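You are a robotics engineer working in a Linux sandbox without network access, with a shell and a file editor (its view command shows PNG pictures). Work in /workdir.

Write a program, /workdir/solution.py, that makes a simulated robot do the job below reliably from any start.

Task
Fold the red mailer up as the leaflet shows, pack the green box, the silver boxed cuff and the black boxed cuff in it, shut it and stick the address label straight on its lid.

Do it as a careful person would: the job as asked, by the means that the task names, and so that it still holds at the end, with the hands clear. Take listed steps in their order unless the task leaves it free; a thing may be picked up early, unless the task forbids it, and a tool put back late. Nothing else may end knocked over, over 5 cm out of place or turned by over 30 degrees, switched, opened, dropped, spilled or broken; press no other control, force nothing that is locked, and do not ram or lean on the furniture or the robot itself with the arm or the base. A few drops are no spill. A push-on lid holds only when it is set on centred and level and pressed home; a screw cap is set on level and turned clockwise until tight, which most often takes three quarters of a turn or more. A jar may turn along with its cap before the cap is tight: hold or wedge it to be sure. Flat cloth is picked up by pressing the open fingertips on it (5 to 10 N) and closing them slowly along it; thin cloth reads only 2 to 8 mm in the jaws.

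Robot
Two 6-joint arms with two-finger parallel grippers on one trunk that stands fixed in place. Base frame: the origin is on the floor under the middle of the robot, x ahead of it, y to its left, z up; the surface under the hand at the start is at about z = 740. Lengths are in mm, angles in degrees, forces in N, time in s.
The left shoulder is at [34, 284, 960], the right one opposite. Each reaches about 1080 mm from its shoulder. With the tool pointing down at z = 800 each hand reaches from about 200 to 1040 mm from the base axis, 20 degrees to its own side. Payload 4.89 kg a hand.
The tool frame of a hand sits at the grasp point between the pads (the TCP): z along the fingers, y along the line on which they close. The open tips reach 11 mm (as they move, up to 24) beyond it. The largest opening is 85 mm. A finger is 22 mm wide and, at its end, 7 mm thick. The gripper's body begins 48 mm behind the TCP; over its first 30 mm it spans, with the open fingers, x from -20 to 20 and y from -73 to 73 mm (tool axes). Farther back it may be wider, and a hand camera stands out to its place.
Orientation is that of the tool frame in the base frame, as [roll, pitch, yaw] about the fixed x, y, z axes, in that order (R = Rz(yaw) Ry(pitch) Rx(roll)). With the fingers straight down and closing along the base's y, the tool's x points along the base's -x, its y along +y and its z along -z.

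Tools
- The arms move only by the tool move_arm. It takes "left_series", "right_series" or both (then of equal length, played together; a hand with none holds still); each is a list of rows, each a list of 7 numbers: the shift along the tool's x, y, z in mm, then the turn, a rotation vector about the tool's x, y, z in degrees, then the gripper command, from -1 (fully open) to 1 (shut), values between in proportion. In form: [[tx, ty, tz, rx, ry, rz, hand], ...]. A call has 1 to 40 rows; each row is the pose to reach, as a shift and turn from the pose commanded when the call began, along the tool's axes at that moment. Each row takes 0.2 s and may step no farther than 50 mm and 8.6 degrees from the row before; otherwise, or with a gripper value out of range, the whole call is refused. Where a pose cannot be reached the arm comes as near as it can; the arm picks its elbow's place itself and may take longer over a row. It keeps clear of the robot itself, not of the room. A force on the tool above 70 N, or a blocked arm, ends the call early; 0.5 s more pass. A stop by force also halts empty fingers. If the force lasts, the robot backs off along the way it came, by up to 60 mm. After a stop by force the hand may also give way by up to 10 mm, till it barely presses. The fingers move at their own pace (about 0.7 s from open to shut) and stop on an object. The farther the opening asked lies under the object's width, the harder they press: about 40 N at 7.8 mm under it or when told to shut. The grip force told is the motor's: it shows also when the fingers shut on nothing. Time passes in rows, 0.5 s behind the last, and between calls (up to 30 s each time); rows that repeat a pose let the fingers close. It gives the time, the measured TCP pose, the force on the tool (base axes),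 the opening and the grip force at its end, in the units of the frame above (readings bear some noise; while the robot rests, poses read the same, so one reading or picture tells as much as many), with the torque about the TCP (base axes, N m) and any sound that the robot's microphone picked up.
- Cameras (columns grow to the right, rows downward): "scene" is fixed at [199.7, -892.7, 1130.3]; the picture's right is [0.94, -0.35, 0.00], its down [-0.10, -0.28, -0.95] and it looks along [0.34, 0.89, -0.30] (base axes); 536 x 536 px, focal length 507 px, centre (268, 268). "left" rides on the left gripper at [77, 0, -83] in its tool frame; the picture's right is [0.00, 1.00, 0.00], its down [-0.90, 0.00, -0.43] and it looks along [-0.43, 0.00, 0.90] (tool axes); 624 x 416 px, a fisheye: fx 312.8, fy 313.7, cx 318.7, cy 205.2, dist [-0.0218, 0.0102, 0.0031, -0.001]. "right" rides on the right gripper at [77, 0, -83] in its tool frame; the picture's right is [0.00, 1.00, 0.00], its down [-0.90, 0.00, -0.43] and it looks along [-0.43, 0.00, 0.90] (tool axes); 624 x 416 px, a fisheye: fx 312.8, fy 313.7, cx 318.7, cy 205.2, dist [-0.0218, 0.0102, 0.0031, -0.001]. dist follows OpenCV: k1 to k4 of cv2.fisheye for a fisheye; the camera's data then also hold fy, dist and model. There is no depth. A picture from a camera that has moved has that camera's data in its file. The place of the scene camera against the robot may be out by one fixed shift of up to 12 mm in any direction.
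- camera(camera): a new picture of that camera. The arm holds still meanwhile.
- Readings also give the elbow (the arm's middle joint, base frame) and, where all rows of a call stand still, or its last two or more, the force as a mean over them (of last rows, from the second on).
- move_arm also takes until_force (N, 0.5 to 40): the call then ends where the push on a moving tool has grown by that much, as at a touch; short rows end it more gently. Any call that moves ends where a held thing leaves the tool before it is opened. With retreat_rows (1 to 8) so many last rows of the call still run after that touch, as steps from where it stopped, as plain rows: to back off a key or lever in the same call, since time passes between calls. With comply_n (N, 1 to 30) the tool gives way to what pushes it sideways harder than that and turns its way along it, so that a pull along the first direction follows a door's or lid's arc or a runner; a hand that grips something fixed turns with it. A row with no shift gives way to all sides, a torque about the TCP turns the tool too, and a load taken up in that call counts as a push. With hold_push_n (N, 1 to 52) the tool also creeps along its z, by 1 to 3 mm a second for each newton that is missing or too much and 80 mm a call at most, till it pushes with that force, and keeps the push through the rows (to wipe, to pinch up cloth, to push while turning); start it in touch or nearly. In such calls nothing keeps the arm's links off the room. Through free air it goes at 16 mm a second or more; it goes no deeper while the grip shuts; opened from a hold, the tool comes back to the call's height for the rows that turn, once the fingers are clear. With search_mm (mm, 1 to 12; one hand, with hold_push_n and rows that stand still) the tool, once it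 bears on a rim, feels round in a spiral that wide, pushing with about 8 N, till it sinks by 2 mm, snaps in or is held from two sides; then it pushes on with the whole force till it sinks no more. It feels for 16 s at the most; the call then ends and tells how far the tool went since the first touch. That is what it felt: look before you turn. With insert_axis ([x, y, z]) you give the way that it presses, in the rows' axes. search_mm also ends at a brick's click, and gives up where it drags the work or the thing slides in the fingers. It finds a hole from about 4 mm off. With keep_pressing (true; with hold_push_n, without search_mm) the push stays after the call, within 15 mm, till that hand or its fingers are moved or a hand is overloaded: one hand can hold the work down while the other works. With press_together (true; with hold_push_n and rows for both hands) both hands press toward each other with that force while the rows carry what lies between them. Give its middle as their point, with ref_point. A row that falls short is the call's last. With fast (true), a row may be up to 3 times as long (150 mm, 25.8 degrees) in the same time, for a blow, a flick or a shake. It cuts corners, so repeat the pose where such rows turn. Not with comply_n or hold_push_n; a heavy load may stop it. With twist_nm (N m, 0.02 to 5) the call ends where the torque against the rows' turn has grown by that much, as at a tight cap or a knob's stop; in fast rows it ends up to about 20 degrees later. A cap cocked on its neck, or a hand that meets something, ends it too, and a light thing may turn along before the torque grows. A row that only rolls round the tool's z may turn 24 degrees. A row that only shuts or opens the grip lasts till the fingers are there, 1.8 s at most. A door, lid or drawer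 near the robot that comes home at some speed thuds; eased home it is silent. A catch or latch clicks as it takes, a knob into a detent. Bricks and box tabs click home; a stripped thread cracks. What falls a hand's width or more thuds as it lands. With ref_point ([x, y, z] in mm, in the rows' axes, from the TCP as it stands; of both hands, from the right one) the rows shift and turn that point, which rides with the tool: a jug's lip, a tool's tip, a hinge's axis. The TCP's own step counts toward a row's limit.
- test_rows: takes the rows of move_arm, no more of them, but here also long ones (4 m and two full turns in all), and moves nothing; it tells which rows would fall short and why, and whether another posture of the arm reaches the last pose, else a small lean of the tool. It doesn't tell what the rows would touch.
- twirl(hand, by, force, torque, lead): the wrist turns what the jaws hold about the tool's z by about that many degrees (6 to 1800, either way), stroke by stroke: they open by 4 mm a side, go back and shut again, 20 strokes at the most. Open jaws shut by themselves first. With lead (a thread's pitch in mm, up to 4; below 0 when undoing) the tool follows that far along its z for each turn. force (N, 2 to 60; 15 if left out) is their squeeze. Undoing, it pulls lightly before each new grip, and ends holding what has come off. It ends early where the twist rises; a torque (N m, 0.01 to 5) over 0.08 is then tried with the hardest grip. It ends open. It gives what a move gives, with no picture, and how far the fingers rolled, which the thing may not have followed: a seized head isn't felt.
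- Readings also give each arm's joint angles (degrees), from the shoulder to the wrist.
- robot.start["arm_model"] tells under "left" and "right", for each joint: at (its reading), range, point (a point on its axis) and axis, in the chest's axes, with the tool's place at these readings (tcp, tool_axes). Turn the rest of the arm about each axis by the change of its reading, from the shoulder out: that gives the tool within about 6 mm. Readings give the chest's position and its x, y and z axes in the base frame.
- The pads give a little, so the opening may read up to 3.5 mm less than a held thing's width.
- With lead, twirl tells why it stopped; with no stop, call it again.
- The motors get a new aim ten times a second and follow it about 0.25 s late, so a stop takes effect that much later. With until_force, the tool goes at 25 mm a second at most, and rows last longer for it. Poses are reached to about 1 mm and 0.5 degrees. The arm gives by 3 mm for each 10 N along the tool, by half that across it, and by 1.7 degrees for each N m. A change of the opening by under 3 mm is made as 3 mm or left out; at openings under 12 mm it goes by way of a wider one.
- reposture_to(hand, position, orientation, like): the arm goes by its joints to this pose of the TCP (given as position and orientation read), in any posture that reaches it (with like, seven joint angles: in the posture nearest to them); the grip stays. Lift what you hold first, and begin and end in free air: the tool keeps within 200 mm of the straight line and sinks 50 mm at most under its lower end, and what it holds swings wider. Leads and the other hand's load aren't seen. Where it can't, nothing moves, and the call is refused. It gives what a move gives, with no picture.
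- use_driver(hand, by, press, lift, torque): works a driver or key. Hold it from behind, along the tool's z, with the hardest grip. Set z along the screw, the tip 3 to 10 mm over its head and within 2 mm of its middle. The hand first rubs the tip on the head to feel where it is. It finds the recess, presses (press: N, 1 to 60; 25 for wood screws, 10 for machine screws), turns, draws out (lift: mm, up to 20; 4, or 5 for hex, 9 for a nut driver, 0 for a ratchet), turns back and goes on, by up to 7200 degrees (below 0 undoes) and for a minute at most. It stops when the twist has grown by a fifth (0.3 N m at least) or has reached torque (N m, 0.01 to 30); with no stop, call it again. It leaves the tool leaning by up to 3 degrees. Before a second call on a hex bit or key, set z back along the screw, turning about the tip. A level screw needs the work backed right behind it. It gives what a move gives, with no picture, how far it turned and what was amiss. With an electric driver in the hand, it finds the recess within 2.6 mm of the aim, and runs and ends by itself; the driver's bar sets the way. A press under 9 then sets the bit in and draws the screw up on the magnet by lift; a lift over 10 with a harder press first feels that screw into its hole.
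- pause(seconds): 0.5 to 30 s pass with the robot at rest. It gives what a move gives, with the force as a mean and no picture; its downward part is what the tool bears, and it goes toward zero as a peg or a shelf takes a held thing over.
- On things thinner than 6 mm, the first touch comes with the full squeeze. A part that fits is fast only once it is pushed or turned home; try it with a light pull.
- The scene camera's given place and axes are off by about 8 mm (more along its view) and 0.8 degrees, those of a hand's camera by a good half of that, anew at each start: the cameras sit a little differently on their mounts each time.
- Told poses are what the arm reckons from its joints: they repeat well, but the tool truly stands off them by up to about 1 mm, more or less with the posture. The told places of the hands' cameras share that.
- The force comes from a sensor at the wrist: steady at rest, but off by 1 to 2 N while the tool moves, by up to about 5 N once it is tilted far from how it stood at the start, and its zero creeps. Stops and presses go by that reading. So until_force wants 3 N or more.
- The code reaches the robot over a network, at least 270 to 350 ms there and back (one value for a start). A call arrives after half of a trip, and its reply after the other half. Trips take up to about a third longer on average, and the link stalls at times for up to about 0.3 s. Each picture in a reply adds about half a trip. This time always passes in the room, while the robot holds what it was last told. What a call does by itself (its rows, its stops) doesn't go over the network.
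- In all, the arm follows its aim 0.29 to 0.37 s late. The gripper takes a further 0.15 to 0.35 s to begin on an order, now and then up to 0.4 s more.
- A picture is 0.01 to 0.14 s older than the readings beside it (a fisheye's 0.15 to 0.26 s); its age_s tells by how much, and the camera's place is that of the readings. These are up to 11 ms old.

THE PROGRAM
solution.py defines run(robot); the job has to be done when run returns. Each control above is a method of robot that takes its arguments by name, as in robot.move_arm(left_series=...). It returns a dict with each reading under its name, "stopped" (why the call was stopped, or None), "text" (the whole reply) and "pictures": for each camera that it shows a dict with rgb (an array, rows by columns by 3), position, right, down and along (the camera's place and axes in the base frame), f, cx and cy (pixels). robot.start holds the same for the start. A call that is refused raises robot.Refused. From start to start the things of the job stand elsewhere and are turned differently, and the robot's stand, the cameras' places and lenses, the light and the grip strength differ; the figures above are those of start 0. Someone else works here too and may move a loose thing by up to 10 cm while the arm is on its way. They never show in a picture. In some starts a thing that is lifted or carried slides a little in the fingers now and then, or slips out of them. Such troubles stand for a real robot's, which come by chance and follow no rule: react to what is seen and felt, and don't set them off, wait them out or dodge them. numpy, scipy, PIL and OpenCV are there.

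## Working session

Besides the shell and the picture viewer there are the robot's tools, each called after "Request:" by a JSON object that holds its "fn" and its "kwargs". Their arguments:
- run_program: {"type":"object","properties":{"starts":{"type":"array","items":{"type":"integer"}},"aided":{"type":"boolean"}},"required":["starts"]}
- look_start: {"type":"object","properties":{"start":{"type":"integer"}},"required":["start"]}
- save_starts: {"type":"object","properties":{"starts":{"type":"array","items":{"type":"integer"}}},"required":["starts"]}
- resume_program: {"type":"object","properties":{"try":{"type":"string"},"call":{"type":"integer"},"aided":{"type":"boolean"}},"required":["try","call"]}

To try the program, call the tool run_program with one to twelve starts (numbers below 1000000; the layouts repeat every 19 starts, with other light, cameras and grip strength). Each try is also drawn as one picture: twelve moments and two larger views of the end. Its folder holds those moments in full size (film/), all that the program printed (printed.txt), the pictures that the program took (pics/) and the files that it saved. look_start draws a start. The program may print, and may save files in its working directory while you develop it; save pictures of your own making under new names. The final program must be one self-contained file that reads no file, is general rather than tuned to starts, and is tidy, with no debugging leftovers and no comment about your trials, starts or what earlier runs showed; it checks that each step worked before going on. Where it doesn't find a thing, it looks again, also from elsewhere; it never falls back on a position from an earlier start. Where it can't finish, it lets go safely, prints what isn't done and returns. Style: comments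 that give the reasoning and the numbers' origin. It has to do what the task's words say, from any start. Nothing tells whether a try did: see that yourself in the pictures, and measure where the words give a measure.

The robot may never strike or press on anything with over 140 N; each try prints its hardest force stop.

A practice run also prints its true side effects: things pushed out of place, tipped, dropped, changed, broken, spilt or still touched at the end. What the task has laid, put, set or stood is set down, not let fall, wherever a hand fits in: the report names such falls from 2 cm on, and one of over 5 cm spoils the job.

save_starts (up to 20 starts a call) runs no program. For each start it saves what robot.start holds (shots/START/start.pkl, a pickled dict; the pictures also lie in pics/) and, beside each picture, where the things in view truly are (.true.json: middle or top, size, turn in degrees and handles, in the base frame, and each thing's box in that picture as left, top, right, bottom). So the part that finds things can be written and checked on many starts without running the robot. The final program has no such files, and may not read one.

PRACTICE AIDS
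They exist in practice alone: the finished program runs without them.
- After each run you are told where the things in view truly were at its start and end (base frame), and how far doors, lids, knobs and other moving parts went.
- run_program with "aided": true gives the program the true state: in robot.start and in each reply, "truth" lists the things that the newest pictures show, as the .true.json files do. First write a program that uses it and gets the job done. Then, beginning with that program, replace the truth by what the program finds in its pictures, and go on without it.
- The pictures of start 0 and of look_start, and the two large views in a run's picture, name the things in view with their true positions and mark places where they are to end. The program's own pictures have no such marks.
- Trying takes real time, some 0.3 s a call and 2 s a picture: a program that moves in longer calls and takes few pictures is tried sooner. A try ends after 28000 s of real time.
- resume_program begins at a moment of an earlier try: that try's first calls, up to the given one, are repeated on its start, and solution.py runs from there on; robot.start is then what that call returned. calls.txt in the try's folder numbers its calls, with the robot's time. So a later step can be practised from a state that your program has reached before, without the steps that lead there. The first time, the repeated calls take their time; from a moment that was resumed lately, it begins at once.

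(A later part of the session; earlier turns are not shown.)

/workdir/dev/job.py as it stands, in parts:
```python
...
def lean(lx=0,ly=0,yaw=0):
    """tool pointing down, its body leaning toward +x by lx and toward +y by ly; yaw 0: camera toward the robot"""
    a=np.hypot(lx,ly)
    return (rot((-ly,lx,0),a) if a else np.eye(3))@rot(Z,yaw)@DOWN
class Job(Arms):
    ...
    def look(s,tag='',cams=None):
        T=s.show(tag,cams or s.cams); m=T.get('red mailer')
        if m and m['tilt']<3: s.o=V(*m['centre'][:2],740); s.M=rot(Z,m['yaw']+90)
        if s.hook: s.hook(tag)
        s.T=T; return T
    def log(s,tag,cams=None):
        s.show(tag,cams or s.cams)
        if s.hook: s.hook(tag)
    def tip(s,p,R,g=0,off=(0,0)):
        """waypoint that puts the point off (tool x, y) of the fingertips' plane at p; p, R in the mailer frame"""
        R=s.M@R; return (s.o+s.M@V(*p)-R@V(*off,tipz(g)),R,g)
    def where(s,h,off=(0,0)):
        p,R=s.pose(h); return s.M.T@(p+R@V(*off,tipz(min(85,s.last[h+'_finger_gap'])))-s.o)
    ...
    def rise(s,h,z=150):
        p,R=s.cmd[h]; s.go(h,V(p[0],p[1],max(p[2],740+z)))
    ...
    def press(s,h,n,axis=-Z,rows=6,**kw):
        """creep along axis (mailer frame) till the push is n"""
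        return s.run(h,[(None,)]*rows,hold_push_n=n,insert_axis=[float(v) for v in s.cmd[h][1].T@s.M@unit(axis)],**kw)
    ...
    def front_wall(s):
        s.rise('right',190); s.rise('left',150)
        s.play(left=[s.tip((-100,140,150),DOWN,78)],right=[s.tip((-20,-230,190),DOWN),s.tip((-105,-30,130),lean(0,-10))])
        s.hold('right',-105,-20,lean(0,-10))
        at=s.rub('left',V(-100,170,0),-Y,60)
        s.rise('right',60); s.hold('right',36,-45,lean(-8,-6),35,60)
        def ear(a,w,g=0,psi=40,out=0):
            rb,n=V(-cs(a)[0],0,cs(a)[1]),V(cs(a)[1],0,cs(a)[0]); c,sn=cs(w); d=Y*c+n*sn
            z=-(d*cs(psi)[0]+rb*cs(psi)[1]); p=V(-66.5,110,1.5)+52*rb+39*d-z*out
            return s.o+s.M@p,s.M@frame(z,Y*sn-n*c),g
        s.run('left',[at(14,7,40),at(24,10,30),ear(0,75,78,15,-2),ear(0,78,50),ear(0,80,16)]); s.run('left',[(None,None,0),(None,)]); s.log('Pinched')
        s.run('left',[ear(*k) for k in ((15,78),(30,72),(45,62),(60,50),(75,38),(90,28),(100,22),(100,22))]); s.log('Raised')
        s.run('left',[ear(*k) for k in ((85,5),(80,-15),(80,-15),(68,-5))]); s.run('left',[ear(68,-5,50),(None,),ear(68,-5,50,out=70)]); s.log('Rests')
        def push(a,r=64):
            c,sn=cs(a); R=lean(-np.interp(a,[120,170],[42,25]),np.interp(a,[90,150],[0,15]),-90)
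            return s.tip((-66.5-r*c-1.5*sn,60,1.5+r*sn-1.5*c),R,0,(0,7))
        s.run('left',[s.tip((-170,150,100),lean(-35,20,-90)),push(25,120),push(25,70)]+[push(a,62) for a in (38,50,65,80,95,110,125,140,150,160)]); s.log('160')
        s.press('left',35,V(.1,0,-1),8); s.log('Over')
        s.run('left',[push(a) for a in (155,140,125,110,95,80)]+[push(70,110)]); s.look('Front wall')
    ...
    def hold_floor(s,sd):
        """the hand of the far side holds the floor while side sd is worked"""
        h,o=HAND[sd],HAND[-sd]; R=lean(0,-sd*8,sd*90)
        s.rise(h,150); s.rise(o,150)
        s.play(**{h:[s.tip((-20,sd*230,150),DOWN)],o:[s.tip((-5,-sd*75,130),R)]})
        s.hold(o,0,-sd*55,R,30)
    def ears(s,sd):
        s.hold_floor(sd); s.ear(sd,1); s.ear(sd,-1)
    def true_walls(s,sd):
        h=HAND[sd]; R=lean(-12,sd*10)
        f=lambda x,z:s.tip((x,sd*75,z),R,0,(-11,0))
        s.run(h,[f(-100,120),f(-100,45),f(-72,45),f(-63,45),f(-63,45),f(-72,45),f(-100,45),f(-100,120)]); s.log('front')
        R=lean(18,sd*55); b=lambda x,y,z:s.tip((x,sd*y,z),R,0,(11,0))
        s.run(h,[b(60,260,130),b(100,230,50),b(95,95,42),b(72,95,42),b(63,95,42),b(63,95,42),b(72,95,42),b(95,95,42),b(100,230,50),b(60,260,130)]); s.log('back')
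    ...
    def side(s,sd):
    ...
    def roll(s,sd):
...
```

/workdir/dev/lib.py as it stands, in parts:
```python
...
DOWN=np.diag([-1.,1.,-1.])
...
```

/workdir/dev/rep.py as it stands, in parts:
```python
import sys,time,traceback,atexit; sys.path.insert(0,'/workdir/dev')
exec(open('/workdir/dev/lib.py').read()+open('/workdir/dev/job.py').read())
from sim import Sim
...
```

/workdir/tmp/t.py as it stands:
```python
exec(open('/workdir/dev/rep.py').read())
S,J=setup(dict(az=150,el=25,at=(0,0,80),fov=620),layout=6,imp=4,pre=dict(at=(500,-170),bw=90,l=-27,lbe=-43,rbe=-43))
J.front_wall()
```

```bash
cd /workdir; python - <<'E'
s=open('dev/job.py').read()
s=s.replace("(75,38),(90,28),(100,22),(100,22))","(75,35),(88,20),(98,6),(98,6))").replace("((85,5),(80,-15),(80,-15),(68,-5))","((88,-8),(80,-22),(80,-22),(68,-5))")
s=s.replace("[s.tip((-170,150,100),lean(-35,20,-90)),push(25,120)","[s.tip((-150,200,130),lean(-20,20)),s.tip((-180,120,100),lean(-35,10,-70)),push(25,120)")
open('dev/job.py','w').write(s)
E
rm -f log.txt; python tmp/t.py | grep -v "^       "; cat > tmp/e.py <<'E'
def run(robot,J=None):
    J=Job(robot); J.cams=('scene','left','right'); J.look('start')
    J.front_wall(); J.ears(1); J.log('Left ears'); J.ears(-1); J.log('Right ears'); J.true_walls(-1); J.log('True')
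E
cat dev/lib.py dev/job.py tmp/e.py > solution.py
```

```text
Pinched 28.736000000012137 | ([500.3, -171.0, 741.5], -90.3, 0) bw=83 lbe=-43 lfe=80 l=-26 rbe=-42 | F [ 1.5 -1.2 -0.1] [ 0.2  1.9 35. ]
Raised 33.436000000012776 | ([499.6, -171.6, 741.5], -90.0, 0) bw=82 fw=97 lbe=-41 lfe=6 l=-25 rbe=-40 rfe=1 | F [-2.3  3.  -1. ] [-0.6 -3.1 35. ]
Rests 37.43600000000345 | ([500.2, -171.9, 741.4], -90.1, 0) bw=82 fw=47 lbe=-41 lfe=12 low=1 l=-24 rbe=-39 rfe=1 | F [-0.  0.  0.] [ 0.5  0.  34.9]
Over 47.63599999997968 | ([504.2, -170.8, 741.5], -91.9, 0) bw=82 fw=154 lbe=-39 lfe=-14 lwt=2 l=-23 rbe=-39 rfe=-24 | F [-12.2   0.5  33. ] [ 2.  -0.2 35. ]
Front wall 49.73599999997479 | ([505.8, -170.5, 741.6], -92.6, 0) bw=82 fw=83 lbe=-39 lfe=8 low=1 lwt=2 l=-22 rbe=-39 rfe=-7 | F [-0.  0.  0.] [ 1.1  0.1 35.3]
   notes []
```

Request:
{"fn": "resume_program", "kwargs": {"try": "040_start0", "call": 59, "aided": true}}

```text
start 0: the program ran to its end; ended at 305 s after 143 calls; force stops 0; side effects: po mailer is still touched; picture: runs/041_start0/film.png
truly, at the start (base frame, mm): red mailer middle [531.0, -30.0, 741.0], turned -89.0 degrees; green box middle [397.0, 284.0, 751.0], turned -23.0 degrees; red mailer inside top [535.0, -30.0, 743.0], turned -89.0 degrees; boxed cuff middle [547.0, -377.0, 774.0], turned 65.0 degrees; boxed cuff middle [730.0, -280.0, 774.0], turned -57.0 degrees; address label middle [614.0, 282.0, 815.0], turned -61.0 degrees; red mailer right inner wall middle [537.0, -268.0, 741.0], turned to 0.0 degrees (shut 90.0, open 0.0); label feeder middle [643.0, 298.0, 777.0], turned -61.0 degrees; red mailer right wall top middle [536.0, -226.0, 741.0], turned to 0.0 degrees (shut 90.0, open 0.0); red mailer left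 back ear middle [632.0, 113.0, 741.0], turned to 0.0 degrees (shut 90.0, open 0.0); red mailer right outer wall middle [535.0, -183.0, 741.0], turned to -0.0 degrees (shut 90.0, open 0.0); red mailer left lid wing middle [738.0, 107.0, 741.0], turned to 0.0 degrees (shut 90.0, open 0.0); red mailer left wall top middle [526.0, 166.0, 741.0], turned to 0.0 degrees (shut 90.0, open 0.0); red mailer left inner wall middle [525.0, 208.0, 741.0], turned to 0.0 degrees (shut 90.0, open 0.0); red mailer right front ear middle [430.0, -173.0, 741.0], turned to -0.0 degrees (shut 90.0, open 0.0); red mailer left outer wall middle [527.0, 123.0, 741.0], turned to -0.0 degrees (shut 90.0, open 0.0)
truly, at the end (base frame, mm): red mailer middle [542.0, -164.0, 741.0], turned -92.0 degrees; green box middle [397.0, 284.0, 751.0], turned -23.0 degrees; red mailer inside top [546.0, -164.0, 743.0], turned -92.0 degrees; boxed cuff middle [691.0, -631.0, 774.0], turned 0.0 degrees; boxed cuff middle [541.0, -631.0, 774.0], turned 0.0 degrees; address label middle [614.0, 282.0, 815.0], turned -61.0 degrees; red mailer left front ear middle [511.0, -54.0, 779.0], turned to 91.5 degrees (shut 90.0, open 0.0); red mailer left back ear middle [582.0, -56.0, 780.0], turned to 91.4 degrees (shut 90.0, open 0.0); red mailer front wall middle [477.0, -162.0, 781.0], turned to 91.9 degrees (shut 90.0, open 0.0); red mailer back wall middle [609.0, -166.0, 781.0], turned to 89.4 degrees (shut 90.0, open 0.0); red mailer left outer wall middle [547.0, -11.0, 742.0], turned to 0.0 degrees (shut 90.0, open 0.0); red mailer left wall top middle [549.0, 32.0, 742.0], turned to 0.0 degrees (shut 90.0, open 0.0); red mailer right lid wing middle [631.0, -296.0, 882.0], turned to -27.8 degrees (shut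 90.0, open 0.0); red mailer lid middle [621.0, -167.0, 884.0], turned to -10.2 degrees (shut 90.0, open 0.0); red mailer left lid wing middle [626.0, -35.0, 884.0], turned to 0.0 degrees (shut 90.0, open 0.0); red mailer right inner wall middle [534.0, -402.0, 742.0], turned to 0.0 degrees (shut 90.0, open 0.0)
truly, parts that move: red mailer right inner wall turns from 90 (shut) to 0 (open) degrees: 0 at the start, 0 to 0 on the way, 0 at the end; red mailer right wall top turns from 90 (shut) to 0 (open) degrees: 0 at the start, 0 to 0 on the way, 0 at the end; red mailer left back ear turns from 90 (shut) to 0 (open) degrees: 0 at the start, -42.3 to 167.3 on the way, 91.4 at the end; red mailer right outer wall turns from 90 (shut) to 0 (open) degrees: -0 at the start, -0 to 1.5 on the way, 0 at the end; red mailer left lid wing turns from 90 (shut) to 0 (open) degrees: 0 at the start, 0 to 0 on the way, 0 at the end; red mailer left wall top turns from 90 (shut) to 0 (open) degrees: 0 at the start, 0 to 0 on the way, 0 at the end; red mailer left inner wall turns from 90 (shut) to 0 (open) degrees: 0 at the start, 0 to 0 on the way, -0 at the end; red mailer right front ear turns from 90 (shut) to 0 (open) degrees: -0 at the start, -78.9 to 167.6 on the way, 94.1 at the end
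Pinched 144.0 | ([540.0, -165.0, 741.0], -91.0, 0) bw=86 lfe=80 l=-27 rbe=-42 rfe=1 rlw=-1 | F [ 0.5 -2.3  0.6] [-5.9 -1.8 35.2]
Raised 150.7 | ([540.0, -165.0, 741.0], -91.0, 0) bw=86 fw=97 lbe=-42 lfe=6 l=-27 rbe=-42 rfe=1 | F [0.8 1.4 1.4] [-5.3 -1.7 34.9]
Rests 159.1 | ([541.0, -165.0, 741.0], -92.0, 0) bw=85 fw=52 l=-27 rbe=-42 rfe=1 | F [ 0.5  1.4 -0.1] [-3.9 -1.7 34.7]
Over 173.0 | ([542.0, -165.0, 741.0], -92.0, 0) bw=85 fw=162 lbe=-42 lfe=-79 l=-27 rbe=-42 rfe=-79 | F [-9.6  2.6 34.1] [-1.4 -1.6 33.2]
Front wall 177.0 | ([542.0, -165.0, 741.0], -92.0, 0) bw=85 fw=94 lbe=-42 lfe=-42 l=-27 rbe=-42 rfe=-42 rlw=-1 | F [-0.3 -0.2  0.8] [-2.7 -1.4 34.2]
Left ears 230.9 | ([543.0, -165.0, 741.0], -92.0, 0) bw=83 fw=85 lbe=92 lfe=92 rbe=-42 rfe=-42 | F [-0.3  1.7  0.1] [-5.1 -0.9 28.6]
Right ears 286.4 | ([543.0, -166.0, 741.0], -92.0, 0) bw=74 fw=84 lbe=92 lfe=92 rbe=89 rfe=94 rlw=-1 | F [-5.9  4.5 30.1] [ 1.5 -0.1  1.4]
True 301.5 | ([542.0, -164.0, 741.0], -92.0, 0) bw=89 fw=92 lbe=91 lfe=92 l=-10 rfe=94 rlw=-28 | F [-7.7  5.3 30. ] [1.7 1.3 3. ]
```

```bash
cd /workdir; tail -2 runs/041_start0/calls.txt; cat > tmp/e.py <<'E'
def run(robot,J=None):
    J=Job(robot); J.cams=('scene','left','right'); J.look('start')
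    J.hold_floor(-1); J.look('Held'); J.side(-1); J.log('Side'); J.roll(-1); J.look('Right side')
    J.hold_floor(1); J.look('Held'); J.side(1); J.log('Side'); J.roll(1); J.look('Left side')
E
cat dev/lib.py dev/job.py tmp/e.py > solution.py
```

```text
201 303.8 s camera
202 304.3 s camera
```

Request:
{"fn": "resume_program", "kwargs": {"try": "041_start0", "call": 202, "aided": true}}

```text
start 0: the program crashed; ended at 399 s after 94 calls; force stops 1, the hardest at 70 N; side effects: po mailer is still touched; picture: runs/042_start0/film.png
truly, at the start (base frame, mm): red mailer middle [531.0, -30.0, 741.0], turned -89.0 degrees; green box middle [397.0, 284.0, 751.0], turned -23.0 degrees; red mailer inside top [535.0, -30.0, 743.0], turned -89.0 degrees; boxed cuff middle [547.0, -377.0, 774.0], turned 65.0 degrees; boxed cuff middle [730.0, -280.0, 774.0], turned -57.0 degrees; address label middle [614.0, 282.0, 815.0], turned -61.0 degrees; red mailer right inner wall middle [537.0, -268.0, 741.0], turned to 0.0 degrees (shut 90.0, open 0.0); label feeder middle [643.0, 298.0, 777.0], turned -61.0 degrees; red mailer right wall top middle [536.0, -226.0, 741.0], turned to 0.0 degrees (shut 90.0, open 0.0); red mailer left back ear middle [632.0, 113.0, 741.0], turned to 0.0 degrees (shut 90.0, open 0.0); red mailer right outer wall middle [535.0, -183.0, 741.0], turned to -0.0 degrees (shut 90.0, open 0.0); red mailer left lid wing middle [738.0, 107.0, 741.0], turned to 0.0 degrees (shut 90.0, open 0.0); red mailer left wall top middle [526.0, 166.0, 741.0], turned to 0.0 degrees (shut 90.0, open 0.0); red mailer left inner wall middle [525.0, 208.0, 741.0], turned to 0.0 degrees (shut 90.0, open 0.0); red mailer right front ear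 middle [430.0, -173.0, 741.0], turned to -0.0 degrees (shut 90.0, open 0.0); red mailer left outer wall middle [527.0, 123.0, 741.0], turned to -0.0 degrees (shut 90.0, open 0.0)
truly, at the end (base frame, mm): red mailer middle [543.0, -165.0, 741.0], turned -92.0 degrees; green box middle [397.0, 284.0, 751.0], turned -23.0 degrees; red mailer inside top [547.0, -165.0, 743.0], turned -92.0 degrees; boxed cuff middle [691.0, -631.0, 774.0], turned 0.0 degrees; boxed cuff middle [541.0, -631.0, 774.0], turned 0.0 degrees; address label middle [614.0, 282.0, 815.0], turned -61.0 degrees; red mailer right inner wall middle [539.0, -272.0, 783.0], turned to 100.6 degrees (shut 90.0, open 0.0); red mailer right outer wall middle [539.0, -279.0, 781.0], turned to 89.7 degrees (shut 90.0, open 0.0); red mailer right wall top middle [539.0, -275.0, 821.0], turned to 78.8 degrees (shut 90.0, open 0.0); red mailer right front ear middle [503.0, -274.0, 779.0], turned to 89.8 degrees (shut 90.0, open 0.0); red mailer left front ear middle [512.0, -55.0, 779.0], turned to 91.4 degrees (shut 90.0, open 0.0); red mailer left back ear middle [585.0, -58.0, 780.0], turned to 91.4 degrees (shut 90.0, open 0.0); red mailer front wall middle [478.0, -162.0, 781.0], turned to 90.9 degrees (shut 90.0, open 0.0); red mailer back wall middle [610.0, -168.0, 781.0], turned to 89.2 degrees (shut 90.0, open 0.0); red mailer left outer wall middle [550.0, -12.0, 742.0], turned to 0.2 degrees (shut 90.0, open 0.0); red mailer right lid wing middle [632.0, -298.0, 882.0], turned to -27.7 degrees (shut 90.0, open 0.0)
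truly, parts that move: red mailer right inner wall turns from 90 (shut) to 0 (open) degrees: 0 at the start, 0 to 107.8 on the way, 100.6 at the end; red mailer right wall top turns from 90 (shut) to 0 (open) degrees: 0 at the start, 0 to 98.1 on the way, 78.8 at the end; red mailer left back ear turns from 90 (shut) to 0 (open) degrees: 0 at the start, -42.3 to 167.3 on the way, 91.4 at the end; red mailer right outer wall turns from 90 (shut) to 0 (open) degrees: -0 at the start, -0 to 90.3 on the way, 89.7 at the end; red mailer left lid wing turns from 90 (shut) to 0 (open) degrees: 0 at the start, 0 to 0 on the way, 0 at the end; red mailer left wall top turns from 90 (shut) to 0 (open) degrees: 0 at the start, 0 to 0 on the way, 0 at the end; red mailer left inner wall turns from 90 (shut) to 0 (open) degrees: 0 at the start, 0 to 0 on the way, -0 at the end; red mailer right front ear turns from 90 (shut) to 0 (open) degrees: -0 at the start, -78.9 to 167.6 on the way, 89.8 at the end
Held 318.1 | ([542.0, -164.0, 741.0], -92.0, 0) bw=89 fw=92 lbe=91 lfe=92 l=-10 rfe=94 rlw=-28 | F [-6.9  4.6 28.9] [ 0.4 -0.3 -0.2]
Side 358.7 | ([543.0, -164.0, 741.0], -92.0, 0) bw=89 fw=92 lbe=91 lfe=92 rbe=90 rfe=94 riw=23 rlw=-28 row=90 rwt=43 | F [-6.8  4.3 30.3] [ 2.1 -2.1  3. ]
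False
Traceback (most recent call last):
  File "solution.py", line 232, in run
    J.hold_floor(-1); J.look('Held'); J.side(-1); J.log('Side'); J.roll(-1); J.look('Right side')
                                                                 ~~~~~~^^^^
  File "solution.py", line 211, in roll
    s.run(h,[two(120,30,0,24),two(120,100,0,24)]); log('out')
    ~~~~~^^^^^^^^^^^^^^^^^^^^^^^^^^^^^^^^^^^^^^^^
  File "solution.py", line 94, in run
    def run(s,h,ws,**kw): return s.play(**{h:ws},**kw)
                                 ~~~~~~^^^^^^^^^^^^^^^
  File "solution.py", line 55, in play
    if 'as much as was asked' not in s.last['stopped']: raise RuntimeError(s.last['stopped'])
                                                        ^^^^^^^^^^^^^^^^^^^^^^^^^^^^^^^^^^^^^
RuntimeError: stopped in row 3 (left hand): the force on the tool passed its limit at 70 N (the readings are from after the stop); the commanded pose is now the measured one
```

```bash
cd /workdir; awk '/^Side/{c++} c>=1' runs/042_start0/log.txt | cut -c1-210 | sed 's/lbe=9. lfe=9. //; s/rlw=-28//'
```

```text
Side 358.7 | ([543.0, -164.0, 741.0], -92.0, 0) bw=89 fw=92 rbe=90 rfe=94 riw=23  row=90 rwt=43 | F [-6.8  4.3 30.3] [ 2.1 -2.1  3. ]
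  t=363.7 right n=3 err=[-0.5 -0.6  0.5] F=[1.9 0.  3.1] gap=58.1/0   
25 58 363.7 | ([543.0, -164.0, 741.0], -92.0, 0) bw=89 fw=92 l=-10 rbe=90 rfe=94 riw=23  row=90 rwt=62 | F [-6.7  4.1 30.4] [1.9 0.  3.1]
  t=366.6 right n=2 err=[0.  0.1 0.8] F=[-0.1  0.2  2.5] gap=51.9/0   
12 52 366.6 | ([543.0, -164.0, 741.0], -92.0, 0) bw=89 fw=91 l=-10 rbe=90 rfe=94 riw=26  row=89 rwt=80 | F [-6.6  4.2 30.7] [-0.1  0.2  2.5]
  t=370.0 right n=1 err=[-0.3 -0.1  0.3] F=[-0.7  0.3  2.4] gap=46.4/0   
4 46 370.0 | ([543.0, -164.0, 741.0], -92.0, 0) bw=89 fw=91 rbe=90 rfe=94 riw=25  row=90 rwt=98 | F [-6.3  4.3 30.5] [-0.7  0.3  2.4]
  t=373.3 right n=1 err=[-0.5  0.   0.8] F=[0.5 0.7 2.4] gap=38.5/0   
0 38 373.3 | ([543.0, -164.0, 741.0], -92.0, 0) bw=89 fw=91 rbe=90 rfe=94 riw=40  row=90 rwt=98 | F [-6.2  4.1 30.3] [0.5 0.7 2.4]
  t=376.6 right n=1 err=[-0.3  0.1  0.2] F=[0.  1.9 2.1] gap=23.5/1   
0 24 376.6 | ([543.0, -164.0, 741.0], -92.0, 0) bw=89 fw=91 riw=62  row=90 rwt=98 | F [-6.2  4.  30.3] [0.  1.9 2.1]
  t=379.9 right n=1 err=[-0.1  2.9  3.5] F=[ 1.  11.7  9.8] gap=20.5/36   
0 13 379.9 | ([543.0, -165.0, 741.0], -92.0, 0) bw=89 fw=91 riw=75  row=89 rwt=90 | F [-4.8  3.  29.3] [ 1.  11.7  9.8]
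  t=383.3 right n=1 err=[ 1.   3.2 15.3] F=[-6.3 12.7 41.1] gap=20.9/37   
low 383.3 | ([543.0, -165.0, 741.0], -92.0, 0) bw=89 fw=91 rfe=90 riw=78  row=89 rwt=89 | F [-3.7  2.3 30. ] [-6.3 12.7 41.1]
  t=387.1 right n=6 err=[ 1.   2.8 15.2] F=[-1.6  8.8 24.5] gap=20.0/35 {'hold_push_n': 25}  
25 387.1 | ([543.0, -165.0, 741.0], -92.0, 0) bw=89 fw=91 rfe=90 riw=80  row=89 rwt=87 | F [-4.5  2.9 31.1] [-1.6  8.8 24.5]
  t=389.9 right n=2 err=[-0.6  1.   7.4] F=[-2.7  7.5 28.9] gap=19.1/40   
shut 389.9 | ([543.0, -165.0, 741.0], -92.0, 0) bw=89 fw=91 riw=86  row=89 rwt=82 | F [-4.3  2.6 30.6] [-2.7  7.5 28.9]
  t=395.6 right n=10 err=[ -0.7  -3.2 -10.4] F=[ 1.4 -2.2  9.8] gap=9.2/15 {'hold_push_n': 50}  
50 395.6 | ([543.0, -165.0, 741.0], -92.0, 0) bw=89 fw=91 rfe=90 riw=107  row=90 rwt=73 | F [-5.1  3.4 31.6] [ 1.4 -2.2  9.8]
  t=398.4 right n=3 err=[ -1.4  -1.5 -70.6] F=[-0.1  0.4  1.1] gap=23.5/0  stopped in row 3 (left hand): the force on the tool passed its limit at 70 N (the readings are from after the stop); the commanded pose
```

View /workdir/runs/042_start0/film.png

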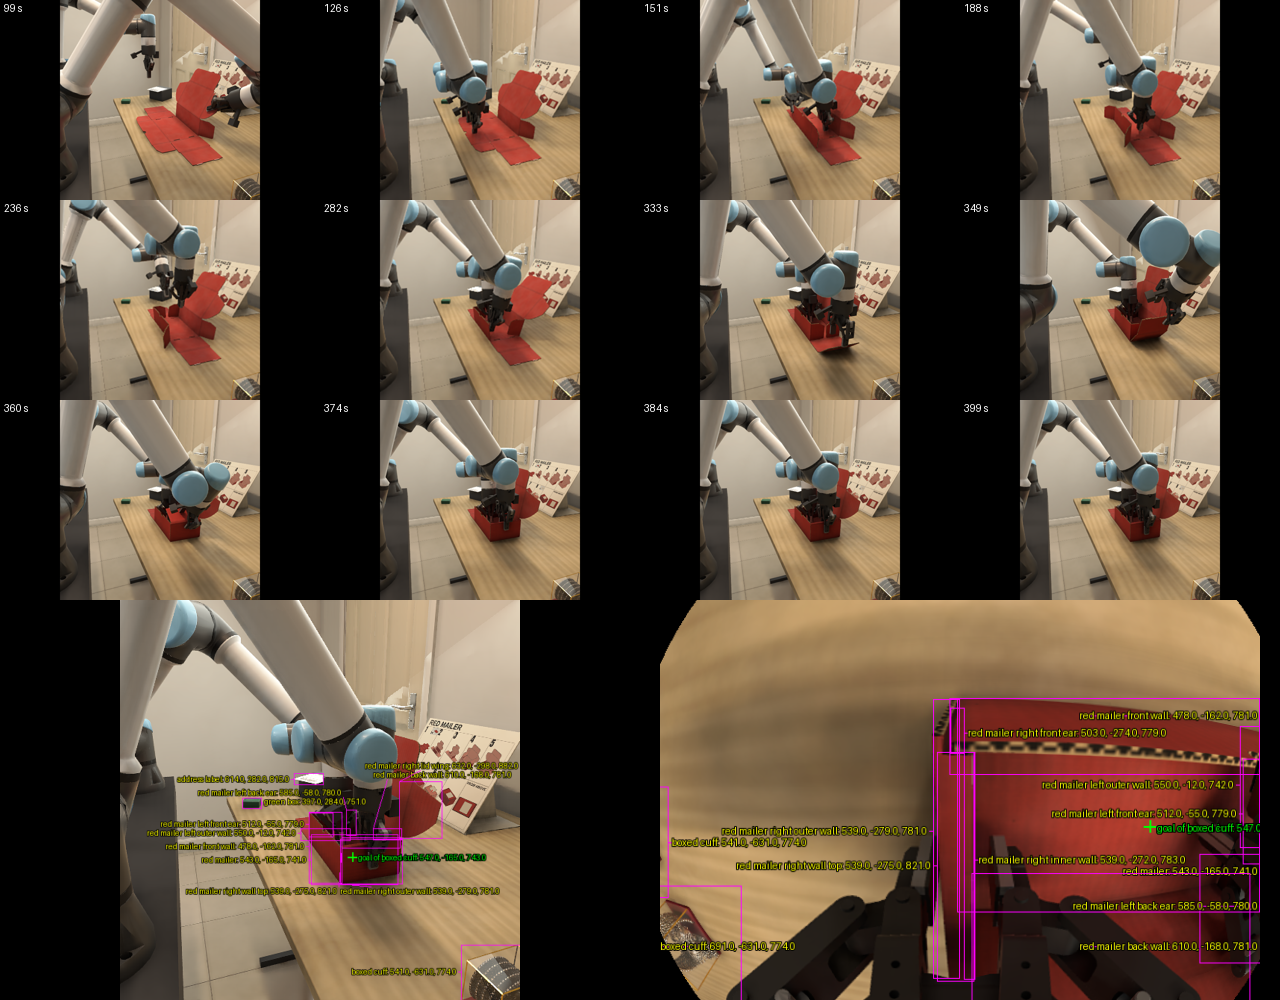

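```bash
cd /workdir; for r in 025 026 027 028; do d=$(ls -d runs/${r}_*|head -1); echo "== $d"; cut -c1-175 $d/printed.txt | tail -16; done; sed -n '/def run(robot/,$p' runs/028_start0/solution.py | head -30
```

```text
== runs/025_start0
dz 4 | ([544.0, -35.0, 741.0], -87.0, 0) fw=90 lfe=90 liw=123 low=90 lwt=50 rfe=-39 | F [-0.3  3.4  4.1] [-1.9 -3.9 19.5]
[] [ 14.8 107.6  36.7]
dz 6 | ([544.0, -35.0, 741.0], -87.0, 0) fw=90 lfe=90 liw=123 low=90 lwt=50 rfe=-39 | F [-0.2  3.3  4.3] [-1.5 -4.2 19.3]
[] [ 15.2 107.8  35. ]
dz 8 | ([544.0, -35.0, 741.0], -87.0, 0) fw=90 lfe=90 liw=123 low=90 lwt=51 rfe=-39 | F [-1.2  1.7  3.8] [-1.8 -3.8 19.4]
[] [ 15.  107.7  33.2]
dz 10 | ([544.0, -35.0, 741.0], -87.0, 0) fw=90 lfe=90 liw=123 low=90 lwt=51 rfe=-39 | F [-0.2  3.1  4.5] [-1.6 -3.9 19.3]
[] [ 14.7 108.   31.8]
dz 12 | ([544.0, -35.0, 741.0], -87.0, 0) fw=90 lfe=90 liw=123 low=90 lwt=51 rfe=-39 | F [0.1 3.7 4.4] [-1.6 -4.1 19.4]
[] [ 14.9 107.9  28.8]
dz 14 | ([544.0, -35.0, 741.0], -87.0, 0) fw=90 lfe=90 liw=123 low=90 lwt=51 rfe=-39 | F [-1.1  4.   4.4] [-1.6 -4.  19.4]
[]
shut | ([544.0, -35.0, 741.0], -87.0, 0) fw=90 lfe=90 liw=122 low=90 lwt=57 rfe=-39 | F [-1.2  9.5  4.4] [-1.9 -4.  19.3]
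[]
open | ([544.0, -35.0, 741.0], -87.0, 0) fw=90 lfe=90 liw=115 low=90 lwt=48 rfe=-39 | F [-0.5 -1.3  0.9] [-1.9 -4.3 19.5]
end | ([544.0, -35.0, 741.0], -87.0, 0) fw=90 lfe=89 liw=74 low=51 lwt=32 rfe=-39 | F [-0.8 -0.6  0.1] [-1.  -3.9 18.9]
== runs/026_start0
z 22 | ([544.0, -35.0, 741.0], -87.0, 0) fw=90 lfe=90 liw=122 low=90 lwt=53 rfe=-39 | F [-2.1  4.3 10.9] [-1.6 -4.3 19.2]
[] [ 14.9 107.8  25.7] [0.21, 0.31, 0.09]
z 19 | ([544.0, -35.0, 741.0], -87.0, 0) fw=90 lfe=90 liw=116 low=90 lwt=59 rfe=-39 | F [-2.8  4.6 16.9] [-1.2 -4.1 19. ]
[] [ 14.9 108.1  24.2] [0.28, 0.44, 0.2]
z 16 | ([544.0, -35.0, 741.0], -87.0, 0) fw=90 lfe=90 liw=105 low=90 lwt=70 rfe=-39 | F [-1.3  2.5 20.7] [-1. -4. 19.]
[] [ 15. 108.  24.] [0.21, 0.61, 0.11]
z 13 | ([544.0, -35.0, 741.0], -87.0, 0) fw=90 lfe=90 liw=105 low=90 lwt=70 rfe=-39 | F [-3.8  6.6 28.2] [-1.1 -4.  20.7]
[] [ 15.  108.   23.9] [0.21, 0.69, 0.1]
z 10 | ([544.0, -35.0, 741.0], -87.0, 0) fw=90 lfe=90 liw=105 low=90 lwt=70 rfe=-39 | F [-4.3  6.9 32.7] [-1.  -4.4 20.9]
[] [ 14.9 107.8  23.7] [0.2, 0.87, 0.07]
z 7 | ([544.0, -35.0, 741.0], -87.0, 0) fw=90 lfe=90 liw=105 low=90 lwt=70 rfe=-39 | F [-4.9  7.9 39.6] [-1.  -4.4 20.6]
[]
shut | ([544.0, -35.0, 741.0], -87.0, 0) fw=90 lfe=90 liw=110 low=90 lwt=71 rfe=-39 | F [-5.2 11.8 39.5] [-0.8 -4.7 20.4]
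[]
open | ([544.0, -35.0, 741.0], -87.0, 0) fw=90 lfe=90 liw=109 low=90 lwt=70 rfe=-39 | F [ 0.5 -0.3  3.1] [-1.9 -3.9 19.6]
end | ([544.0, -35.0, 741.0], -87.0, 0) fw=90 lfe=89 liw=73 low=52 lwt=39 rfe=-39 | F [-0.5 -0.6  0.3] [-1.9 -4.  19.5]
== runs/027_start0
start | ([544.0, -35.0, 741.0], -87.0, 0) fw=90 lfe=90 liw=109 low=90 lwt=70 rfe=-39 | F [ 0.6 -0.2  2.8] [-2.  -4.1 19.5]
[ 13.7 110.4  26. ]
Traceback (most recent call last):
  File "solution.py", line 170, in run
    r=J.run('left',[J.tip((15,109.5,12),rot(Y,-t)@DOWN,40)]); print(say(r),J.where('left'),J.last['left_ft_torque']); J.look(f't {t}',C)
  File "solution.py", line 78, in run
    def run(s,h,ws,**kw): return s.play(**{h:ws},**kw)
                                 ~~~~~~^^^^^^^^^^^^^^^
  File "solution.py", line 47, in play
    if 'as much as was asked' not in s.last['stopped']: raise RuntimeError(s.last['stopped'])
                                                        ^^^^^^^^^^^^^^^^^^^^^^^^^^^^^^^^^^^^^
RuntimeError: stopped in row 1 (left hand): the force on the tool passed its limit at 74 N (the readings are from after the stop); the commanded pose is now the measured one
== runs/028_start0
start | ([544.0, -35.0, 741.0], -87.0, 0) fw=90 lfe=90 liw=109 low=90 lwt=70 rfe=-39 | F [ 0.6 -0.2  2.8] [-2.  -4.1 19.5]
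['heard: click, click'] [ 13.6 107.1  23.1] [-0.13, 1.26, 0.11]
dz 2 | ([544.0, -35.0, 741.0], -87.0, 0) fw=90 lfe=90 liw=88 low=90 lwt=92 rfe=-39 | F [-0.2  5.  40.8] [-0.2 -3.5 18.3]
[] [ 13.9 107.3  23.6]
up | ([544.0, -35.0, 741.0], -87.0, 0) fw=90 lfe=90 liw=88 low=90 lwt=92 rfe=-39 | F [ 2.6  0.8 14. ] [-1.8 -4.1 19.4]
end | ([544.0, -35.0, 741.0], -87.0, 0) fw=90 lfe=90 liw=88 low=90 lwt=91 rfe=-39 | F [ 0.2 -0.3  0.6] [-1.6 -4.6 19.1]
end | ([544.0, -35.0, 741.0], -87.0, 0) fw=90 lfe=90 liw=88 low=90 lwt=91 rfe=-39 | F [-0.4 -0.7  0.6] [-0.2  0.3 -0.4]
def run(robot,J=None):
    J=J or Job(robot); C=('left',); J.look('start',C); J.gap['left']=40
    p,R=J.cmd['left']
    for dz in range(2,24,2):
        r=J.run('left',[(p-Z*dz,R,40)]); print(say(r),J.where('left'),J.last['left_ft_torque']); T=J.look(f'dz {dz}',C)
        if J.force('left')[2]>58 or T['left wall top']['now']>88: break
    r=J.run('left',[(p+Z*10,R,40)]); print(say(r),J.where('left')); J.look(f'up',C)
    J.rise('left',170); J.look('end',('left','scene'))
    J.rise('right',170); robot.pause(seconds=10); J.look('end',('left','scene'))
```

```bash
cd /workdir; for r in 021 022 023 024; do d=$(ls -d runs/${r}_*|head -1); echo "== $d $(head -1 $d/calls.txt)"; grep "|" $d/printed.txt | sed 's/(\[[^)]*)//; s/rfe=-39//; s/fw=90//' | cut -c1-130 | tail -14; done; sed -n '/def run(robot/,$p' runs/024_start0/solution.py | head -30;  sed -n '/def roll/,/def run(robot/p' runs/024_start0/solution.py | head -20
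```

```text
== runs/021_start0 1 3.4 s move_arm
start |  fw=77 lfe=-1 rfe=-1 | F [ 0.5  0.6 12.8] [ 2.1 -1.1 -1.1]
held |  fw=77 lfe=-1 rfe=-1 | F [-0.6  0.2 -0.2] [-4.4 -2.4 19.7]
ear |  fw=77 lfe=80 rfe=-1 | F [-0.4  0.2  0.1] [-3.3 -2.6 19.3]
rubbed |  fw=77 lfe=80 liw=35 lwt=21 rfe=-1 | F [-0.9  3.6  2.4] [-3.9 -3.5 19.2]
grip |  fw=77 lfe=80 liw=78 lwt=13 rfe=-1 | F [0.4 3.8 3.2] [-4.6 -4.6 20. ]
up |  fw=75 lfe=90 liw=-3 low=90 lwt=3 rfe=-1 | F [-4.4  1.  15.5] [-3.4 -3.1 19.6]
free |  fw=75 lfe=80 liw=24 low=42 lwt=8 rfe=-1 | F [ 0.3 -0.7 -0.3] [-4.1 -4.  20.1]
up |  fw=74 lfe=89 liw=25 low=88 lwt=8 rfe=-1 | F [-0.5  2.7  0. ] [-4.  -3.5 19.7]
two |  fw=73 lfe=112 liw=48 low=96 lwt=14 rfe=-1 | F [0.  3.3 1.3] [-3.9 -3.2 19.5]
20 60 |  fw=71 lfe=108 liw=71 low=96 lwt=18 rfe=-1 | F [0.9 1.2 1.9] [-3.8 -3.3 20.1]
10 55 |  fw=71 lfe=103 liw=89 low=94 lwt=16 rfe=-1 | F [-2.4  0.   6.7] [-3.6 -3.4 19.7]
5 52 |  fw=71 lfe=92 liw=104 low=91 lwt=11 rfe=-1 | F [-4.5  0.2 15.7] [-3.3 -2.9 19.3]
0 50 |  fw=71 lfe=91 liw=106 low=91 lwt=12 rfe=-1 | F [-6.8  0.  25.5] [-2.7 -3.  18.8]
end |  fw=71 lfe=91 liw=106 low=91 lwt=12 rfe=-1 | F [-6.8  0.  25.5] [-2.7 -3.  18.8]
== runs/022_start0 1 3.4 s move_arm
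start |   lfe=-39  | F [ 0.6  4.6 12.6] [ 1.9 -0.8 -0.8]
held |   lfe=-39  | F [ 0.1 -0.2  0.8] [-4.5 -2.3 19.8]
ear max |  fw=82 lfe=168  | F [ 0.9  1.7 -0.4] [-4.3 -2.3 19.8]
ear rest |  fw=82 lfe=89  | F [-0.1  1.2  0.2] [-3.5 -2.6 19. ]
ear |   lfe=89  | F [0.  0.6 0.6] [-3.5 -2.6 19.4]
rubbed |   lfe=89 liw=40 lwt=17  | F [-1.3  4.   3.8] [-3.3 -3.9 19.1]
grip |   lfe=89 liw=93 lwt=-1  | F [-14.4  -2.1  61.2] [ 0.8 -3.  18.9]
== runs/023_start0 1 3.4 s move_arm
free |   lfe=89 liw=18 low=38 lwt=5  | F [-0.1  0.9 -0.5] [-1.4 -3.8 18.4]
in |   lfe=89 liw=18 low=44 lwt=5  | F [1.  5.6 6.1] [-1.2 -3.2 19.1]
up |   lfe=90 liw=18 low=89 lwt=5  | F [-0.5  3.   0.2] [-2.1 -3.8 19.6]
two |   lfe=100 liw=30 low=91 lwt=15  | F [-0.3  9.5  1.5] [-2.2 -3.2 19.3]
20 60 |   lfe=107 liw=46 low=91 lwt=29  | F [ 0.4  9.2 -0.1] [-2.3 -4.1 19.1]
10 55 |   lfe=111 liw=50 low=91 lwt=37  | F [-1.9  8.2  8.4] [-2.4 -5.2 19.7]
5 52 |   lfe=111 liw=54 low=91 lwt=44  | F [-1.8 10.4  9.8] [-2.4 -5.  19.4]
0 50 |   lfe=111 liw=58 low=91 lwt=49  | F [-1.2 13.6 13. ] [-2.1 -5.1 19.6]
0 42 |   lfe=100 liw=87 low=90 lwt=52  | F [-2.1 12.5 13.8] [-2.2 -5.1 19.2]
0 35 |   lfe=94 liw=112 low=90 lwt=46  | F [-0.7 11.7 10.8] [-2.5 -5.1 19.7]
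0 20 |   lfe=91 liw=118 low=90 lwt=44  | F [-0.5  3.8  1.7] [-2.5 -5.  19.7]
pinch |   lfe=90 liw=123 low=90 lwt=56  | F [-1.7  6.4  3.9] [-2.5 -5.1 19.7]
open |   lfe=90 liw=113 low=89 lwt=44  | F [-0.4 -1.8  0.6] [-2.5 -4.9 19.9]
end |   lfe=89 liw=71 low=51 lwt=30  | F [ 0.5 -0.6  0.8] [-3.  -3.6 19.6]
== runs/024_start0 1 3.4 s move_arm
start |   lfe=90 liw=123 low=90 lwt=57  | F [-1.8  6.5  3.8] [-2.6 -5.3 19.6]
dz 2 |   lfe=90 liw=123 low=90 lwt=57  | F [-2.2  7.4  8.9] [-2.5 -5.2 19.5]
dz 4 |   lfe=90 liw=122 low=90 lwt=57  | F [-2.6  7.7 11.4] [-2.3 -5.1 19.4]
dz 6 |   lfe=90 liw=122 low=90 lwt=58  | F [-3.9  8.4 16.1] [-1.9 -5.1 19.4]
dz 8 |   lfe=90 liw=122 low=90 lwt=58  | F [-5.2  9.3 20.7] [-1.5 -4.9 19.2]
dz 10 |   lfe=90 liw=121 low=90 lwt=59  | F [-6.4  9.8 25.4] [-1.2 -5.2 18.9]
dz 13 |   lfe=90 liw=120 low=90 lwt=59  | F [-7.3 10.8 32. ] [-2.1 -6.  20.8]
dz 16 |   lfe=90 liw=120 low=90 lwt=60  | F [-8.3 11.6 36.9] [-1.7 -7.1 21.2]
open |   lfe=90 liw=108 low=89 lwt=49  | F [-1.6 -1.9  1. ] [-3.  -6.5 20.3]
end |   lfe=89 liw=72 low=52 lwt=34  | F [-0.2  0.   0.1] [-2.6 -5.4 19.7]
def run(robot,J=None):
    J=J or Job(robot); C=('left',); J.look('start',C); J.gap['left']=0
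    p,R=J.cmd['left']
    for dz in (2,4,6,8,10,13,16):
        r=J.run('left',[(p-Z*dz,R,0)]); print(say(r)); J.look(f'dz {dz}',C); print(J.last['left_finger_gap'],J.last['left_finger_force'])
        if J.force('left')[2]>52: break
    J.run('left',[(None,None,40)]*2); J.look('open',C)
    J.rise('left',170); J.look('end',('left','scene'))
    def roll(s,sd,log=lambda t:0):
        h=HAND[sd]; two=lambda *a:s.two(sd,*a)
        for t,g,z in ((20,60,62),(10,55,58),(5,52,53),(0,50,48),(0,42,46),(0,35,44),(0,20,42)):
            s.run(h,[two(114.5,z,t,g)]); log(f'{t} {g}')
            if s.force(h)[2]>22: return False
        r=s.run(h,[two(109.5,42,0,0)]*2); print(r['text'][-200:]); log('pinch'); print(s.last[h+'_finger_gap'])
        s.run(h,[two(125,50,0,30)]*2); log('open')
    def scoop(s,h,E,u,r,pre=4,top=40,n=3,shrink=1.5,cam=-X,g=78,depth=28,log=lambda t:0,rub=True):
        """rub a flap up a little, get the outer finger under it and end gripping it upright; u points from its edge to its hinge"""
        R0=frame(-Z,u)
        if R0[:,0]@cam<0: R0=frame(-Z,-u)
        sg=np.sign(u@R0[:,1]); off=(0,-sg*g/2)
        at=lambda d,z,t=3.5,g=g:s.tip(E+u*d+Z*z,rot(np.cross(Z,u),-t)@R0,g,(0,-sg*g/2))
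        if rub:
            s.run(h,[at(-8,120),at(-8,8)]); s.run(h,[at(-8,-6)],until_force=3); z0=s.where(h,off)[2]+.3
            s.run(h,[at(-6,z0+.8),at(-3,z0)]); d=-3; F0=s.force(h)
            while -(s.force(h)-F0)@s.M@u<pre and d<10: d+=1; s.run(h,[at(d,z0)])
            print('   rub z0',round(z0,1),'d',d,s.where(h,off),s.force(h))
            s.run(h,[at(d+r-(r-shrink*k/n)*cs(top*k/n)[0],z0+(r-shrink*k/n)*cs(top*k/n)[1]) for k in range(1,n+1)])
            log('rubbed')
```

```bash
cd /workdir; grep -n " 376.6 s" runs/042_start0/calls.txt; cat > tmp/e.py <<'E'
def run(robot,J=None):
    s=Job(robot); s.cams=('right',); s.look('start'); sd=-1; h='right'; s.gap[h]=24
    def two(y,z,g,pitch=0): return s.tip((XR,sd*y,z),lean(pitch,0),g,(0,sd*g/2))
    def L(t): s.log(t); print('      ',s.where(h),s.last[h+'_finger_gap'],s.last[h+'_finger_force'],'click' in s.last['text'])
    for z in (34,30,27): s.run(h,[two(116,z,24)]); L(f'Z{z}')
    for g in (19,15,11):
        s.run(h,[two(116,28,g)]+[two(116,28,g,p) for p in (5,-5,5,-5,0)]); L(f'G{g}')
    s.run(h,[(None,None,40)]*2); L('Open')
    s.run(h,[s.tip((XR,sd*108,28),DOWN,40)]); L('Centred')
    s.press(h,48,rows=10); L('Pressed')
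    s.rise(h,120); L('Up')
E
cat dev/lib.py dev/job.py tmp/e.py > solution.py
```

```text
272:272 376.6 s move_arm
```

Request:
{"fn": "resume_program", "kwargs": {"try": "042_start0", "call": 272, "aided": true}}

```text
start 0: the program ran to its end; ended at 403 s after 21 calls; force stops 0; side effects: po mailer is still touched; picture: runs/043_start0/film.png
truly, at the start (base frame, mm): red mailer middle [531.0, -30.0, 741.0], turned -89.0 degrees; green box middle [397.0, 284.0, 751.0], turned -23.0 degrees; red mailer inside top [535.0, -30.0, 743.0], turned -89.0 degrees; boxed cuff middle [547.0, -377.0, 774.0], turned 65.0 degrees; boxed cuff middle [730.0, -280.0, 774.0], turned -57.0 degrees; address label middle [614.0, 282.0, 815.0], turned -61.0 degrees; red mailer right inner wall middle [537.0, -268.0, 741.0], turned to 0.0 degrees (shut 90.0, open 0.0); label feeder middle [643.0, 298.0, 777.0], turned -61.0 degrees; red mailer right wall top middle [536.0, -226.0, 741.0], turned to 0.0 degrees (shut 90.0, open 0.0); red mailer left back ear middle [632.0, 113.0, 741.0], turned to 0.0 degrees (shut 90.0, open 0.0); red mailer right outer wall middle [535.0, -183.0, 741.0], turned to -0.0 degrees (shut 90.0, open 0.0); red mailer left lid wing middle [738.0, 107.0, 741.0], turned to 0.0 degrees (shut 90.0, open 0.0); red mailer left wall top middle [526.0, 166.0, 741.0], turned to 0.0 degrees (shut 90.0, open 0.0); red mailer left inner wall middle [525.0, 208.0, 741.0], turned to 0.0 degrees (shut 90.0, open 0.0); red mailer right front ear middle [430.0, -173.0, 741.0], turned to -0.0 degrees (shut 90.0, open 0.0); red mailer left outer wall middle [527.0, 123.0, 741.0], turned to -0.0 degrees (shut 90.0, open 0.0)
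truly, at the end (base frame, mm): red mailer middle [543.0, -165.0, 741.0], turned -92.0 degrees; green box middle [397.0, 284.0, 751.0], turned -23.0 degrees; red mailer inside top [547.0, -165.0, 743.0], turned -92.0 degrees; boxed cuff middle [691.0, -631.0, 774.0], turned 0.0 degrees; boxed cuff middle [541.0, -631.0, 774.0], turned 0.0 degrees; address label middle [614.0, 282.0, 815.0], turned -61.0 degrees; red mailer right wall top middle [539.0, -275.0, 822.0], turned to 69.4 degrees (shut 90.0, open 0.0); red mailer left front ear middle [511.0, -55.0, 779.0], turned to 91.4 degrees (shut 90.0, open 0.0); red mailer left back ear middle [584.0, -57.0, 780.0], turned to 91.4 degrees (shut 90.0, open 0.0); red mailer right inner wall middle [539.0, -270.0, 784.0], turned to 107.4 degrees (shut 90.0, open 0.0); red mailer right outer wall middle [539.0, -278.0, 781.0], turned to 89.8 degrees (shut 90.0, open 0.0); red mailer right back ear middle [576.0, -276.0, 780.0], turned to 89.6 degrees (shut 90.0, open 0.0); red mailer right front ear middle [503.0, -274.0, 779.0], turned to 89.6 degrees (shut 90.0, open 0.0); red mailer front wall middle [477.0, -163.0, 781.0], turned to 90.9 degrees (shut 90.0, open 0.0); red mailer back wall middle [610.0, -167.0, 781.0], turned to 89.4 degrees (shut 90.0, open 0.0); red mailer right lid wing middle [632.0, -297.0, 882.0], turned to -27.8 degrees (shut 90.0, open 0.0)
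truly, parts that move: red mailer right inner wall turns from 90 (shut) to 0 (open) degrees: 0 at the start, 0 to 107.5 on the way, 107.4 at the end; red mailer right wall top turns from 90 (shut) to 0 (open) degrees: 0 at the start, 0 to 98.1 on the way, 69.4 at the end; red mailer left back ear turns from 90 (shut) to 0 (open) degrees: 0 at the start, 0 to 91.4 on the way, 91.4 at the end; red mailer right outer wall turns from 90 (shut) to 0 (open) degrees: -0 at the start, -0 to 90.3 on the way, 89.8 at the end; red mailer left lid wing turns from 90 (shut) to 0 (open) degrees: 0 at the start, 0 to 0 on the way, 0 at the end; red mailer left wall top turns from 90 (shut) to 0 (open) degrees: 0 at the start, 0 to 0 on the way, 0 at the end; red mailer left inner wall turns from 90 (shut) to 0 (open) degrees: 0 at the start, 0 to 0 on the way, 0 at the end; red mailer right front ear turns from 90 (shut) to 0 (open) degrees: -0 at the start, -0 to 94.1 on the way, 89.6 at the end
Z34 378.3 | ([543.0, -164.0, 741.0], -92.0, 0) bw=89 fw=91 lbe=91 lfe=92 rbe=90 rfe=91 riw=65 row=90 rwt=98 | F [-6.2  3.7 30.6] [-0.4  1.8  2.3]
       [   0.1 -104.3   33.9] 23.5 0.9 False
Z30 380.0 | ([543.0, -164.0, 741.0], -92.0, 0) bw=89 fw=91 lbe=91 lfe=92 rbe=90 rfe=90 riw=65 row=89 rwt=98 | F [-5.9  3.9 30.4] [0.3 2.1 3.3]
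       [   0.  -103.7   30.4] 24.0 1.2 False
Z27 381.6 | ([543.0, -164.0, 741.0], -92.0, 0) bw=89 fw=91 lbe=91 lfe=92 rbe=90 rfe=90 riw=65 row=89 rwt=98 | F [-5.8  3.7 30. ] [-0.9  3.2  5.4]
       [   0.3 -103.1   29. ] 24.4 3.6 False
G19 384.9 | ([543.0, -165.0, 741.0], -92.0, 0) bw=89 fw=91 lbe=91 lfe=92 rbe=90 rfe=90 riw=78 row=89 rwt=88 | F [-4.4  2.8 29.2] [0.9 6.6 4.5]
       [   0.4 -104.8   29.8] 21.6 11.3 False
G15 388.2 | ([543.0, -165.0, 741.0], -92.0, 0) bw=89 fw=91 lbe=91 lfe=91 rbe=90 rfe=90 riw=95 row=89 rwt=77 | F [-4.4  3.3 30.2] [1.  4.  4.8]
       [   0.4 -107.1   29.5] 17.2 10.4 False
G11 392.1 | ([543.0, -165.0, 741.0], -92.0, 0) bw=89 fw=91 lbe=91 lfe=91 rbe=90 rfe=90 riw=107 row=90 rwt=70 | F [-4.4  3.1 29.9] [1.1 4.7 2.3]
       [   0.1 -109.4   28. ] 12.1 3.1 False
Open 395.4 | ([543.0, -165.0, 741.0], -92.0, 0) bw=89 fw=91 lbe=91 lfe=91 rbe=90 rfe=90 riw=108 row=90 rwt=69 | F [-4.5  3.1 29.9] [ 0.  -0.1  0. ]
       [   0.1 -109.5   29.6] 40.0 0.1 False
Centred 397.1 | ([543.0, -165.0, 741.0], -92.0, 0) bw=89 fw=91 lbe=91 lfe=91 rbe=90 rfe=90 riw=108 row=90 rwt=69 | F [-4.5  2.9 29.8] [ 0.1  0.  -0.1]
       [  -0.2 -108.6   28. ] 40.0 0.1 False
Pressed 400.5 | ([543.0, -165.0, 741.0], -92.0, 0) bw=89 fw=91 lbe=91 lfe=91 rbe=90 rfe=90 riw=107 row=90 rwt=70 | F [-3.1  2.9 30.2] [-11.7  -2.9  48.4]
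       [   1.4 -107.9   11.7] 40.0 0.1 False
Up 402.5 | ([543.0, -165.0, 741.0], -92.0, 0) bw=89 fw=91 lbe=91 lfe=91 rbe=90 rfe=90 riw=107 rlw=-28 row=90 rwt=69 | F [-4.7  4.  29.4] [ 1.  -0.5 -0.1]
       [   1.1 -108.1   93.8] 40.0 0.1 False
```

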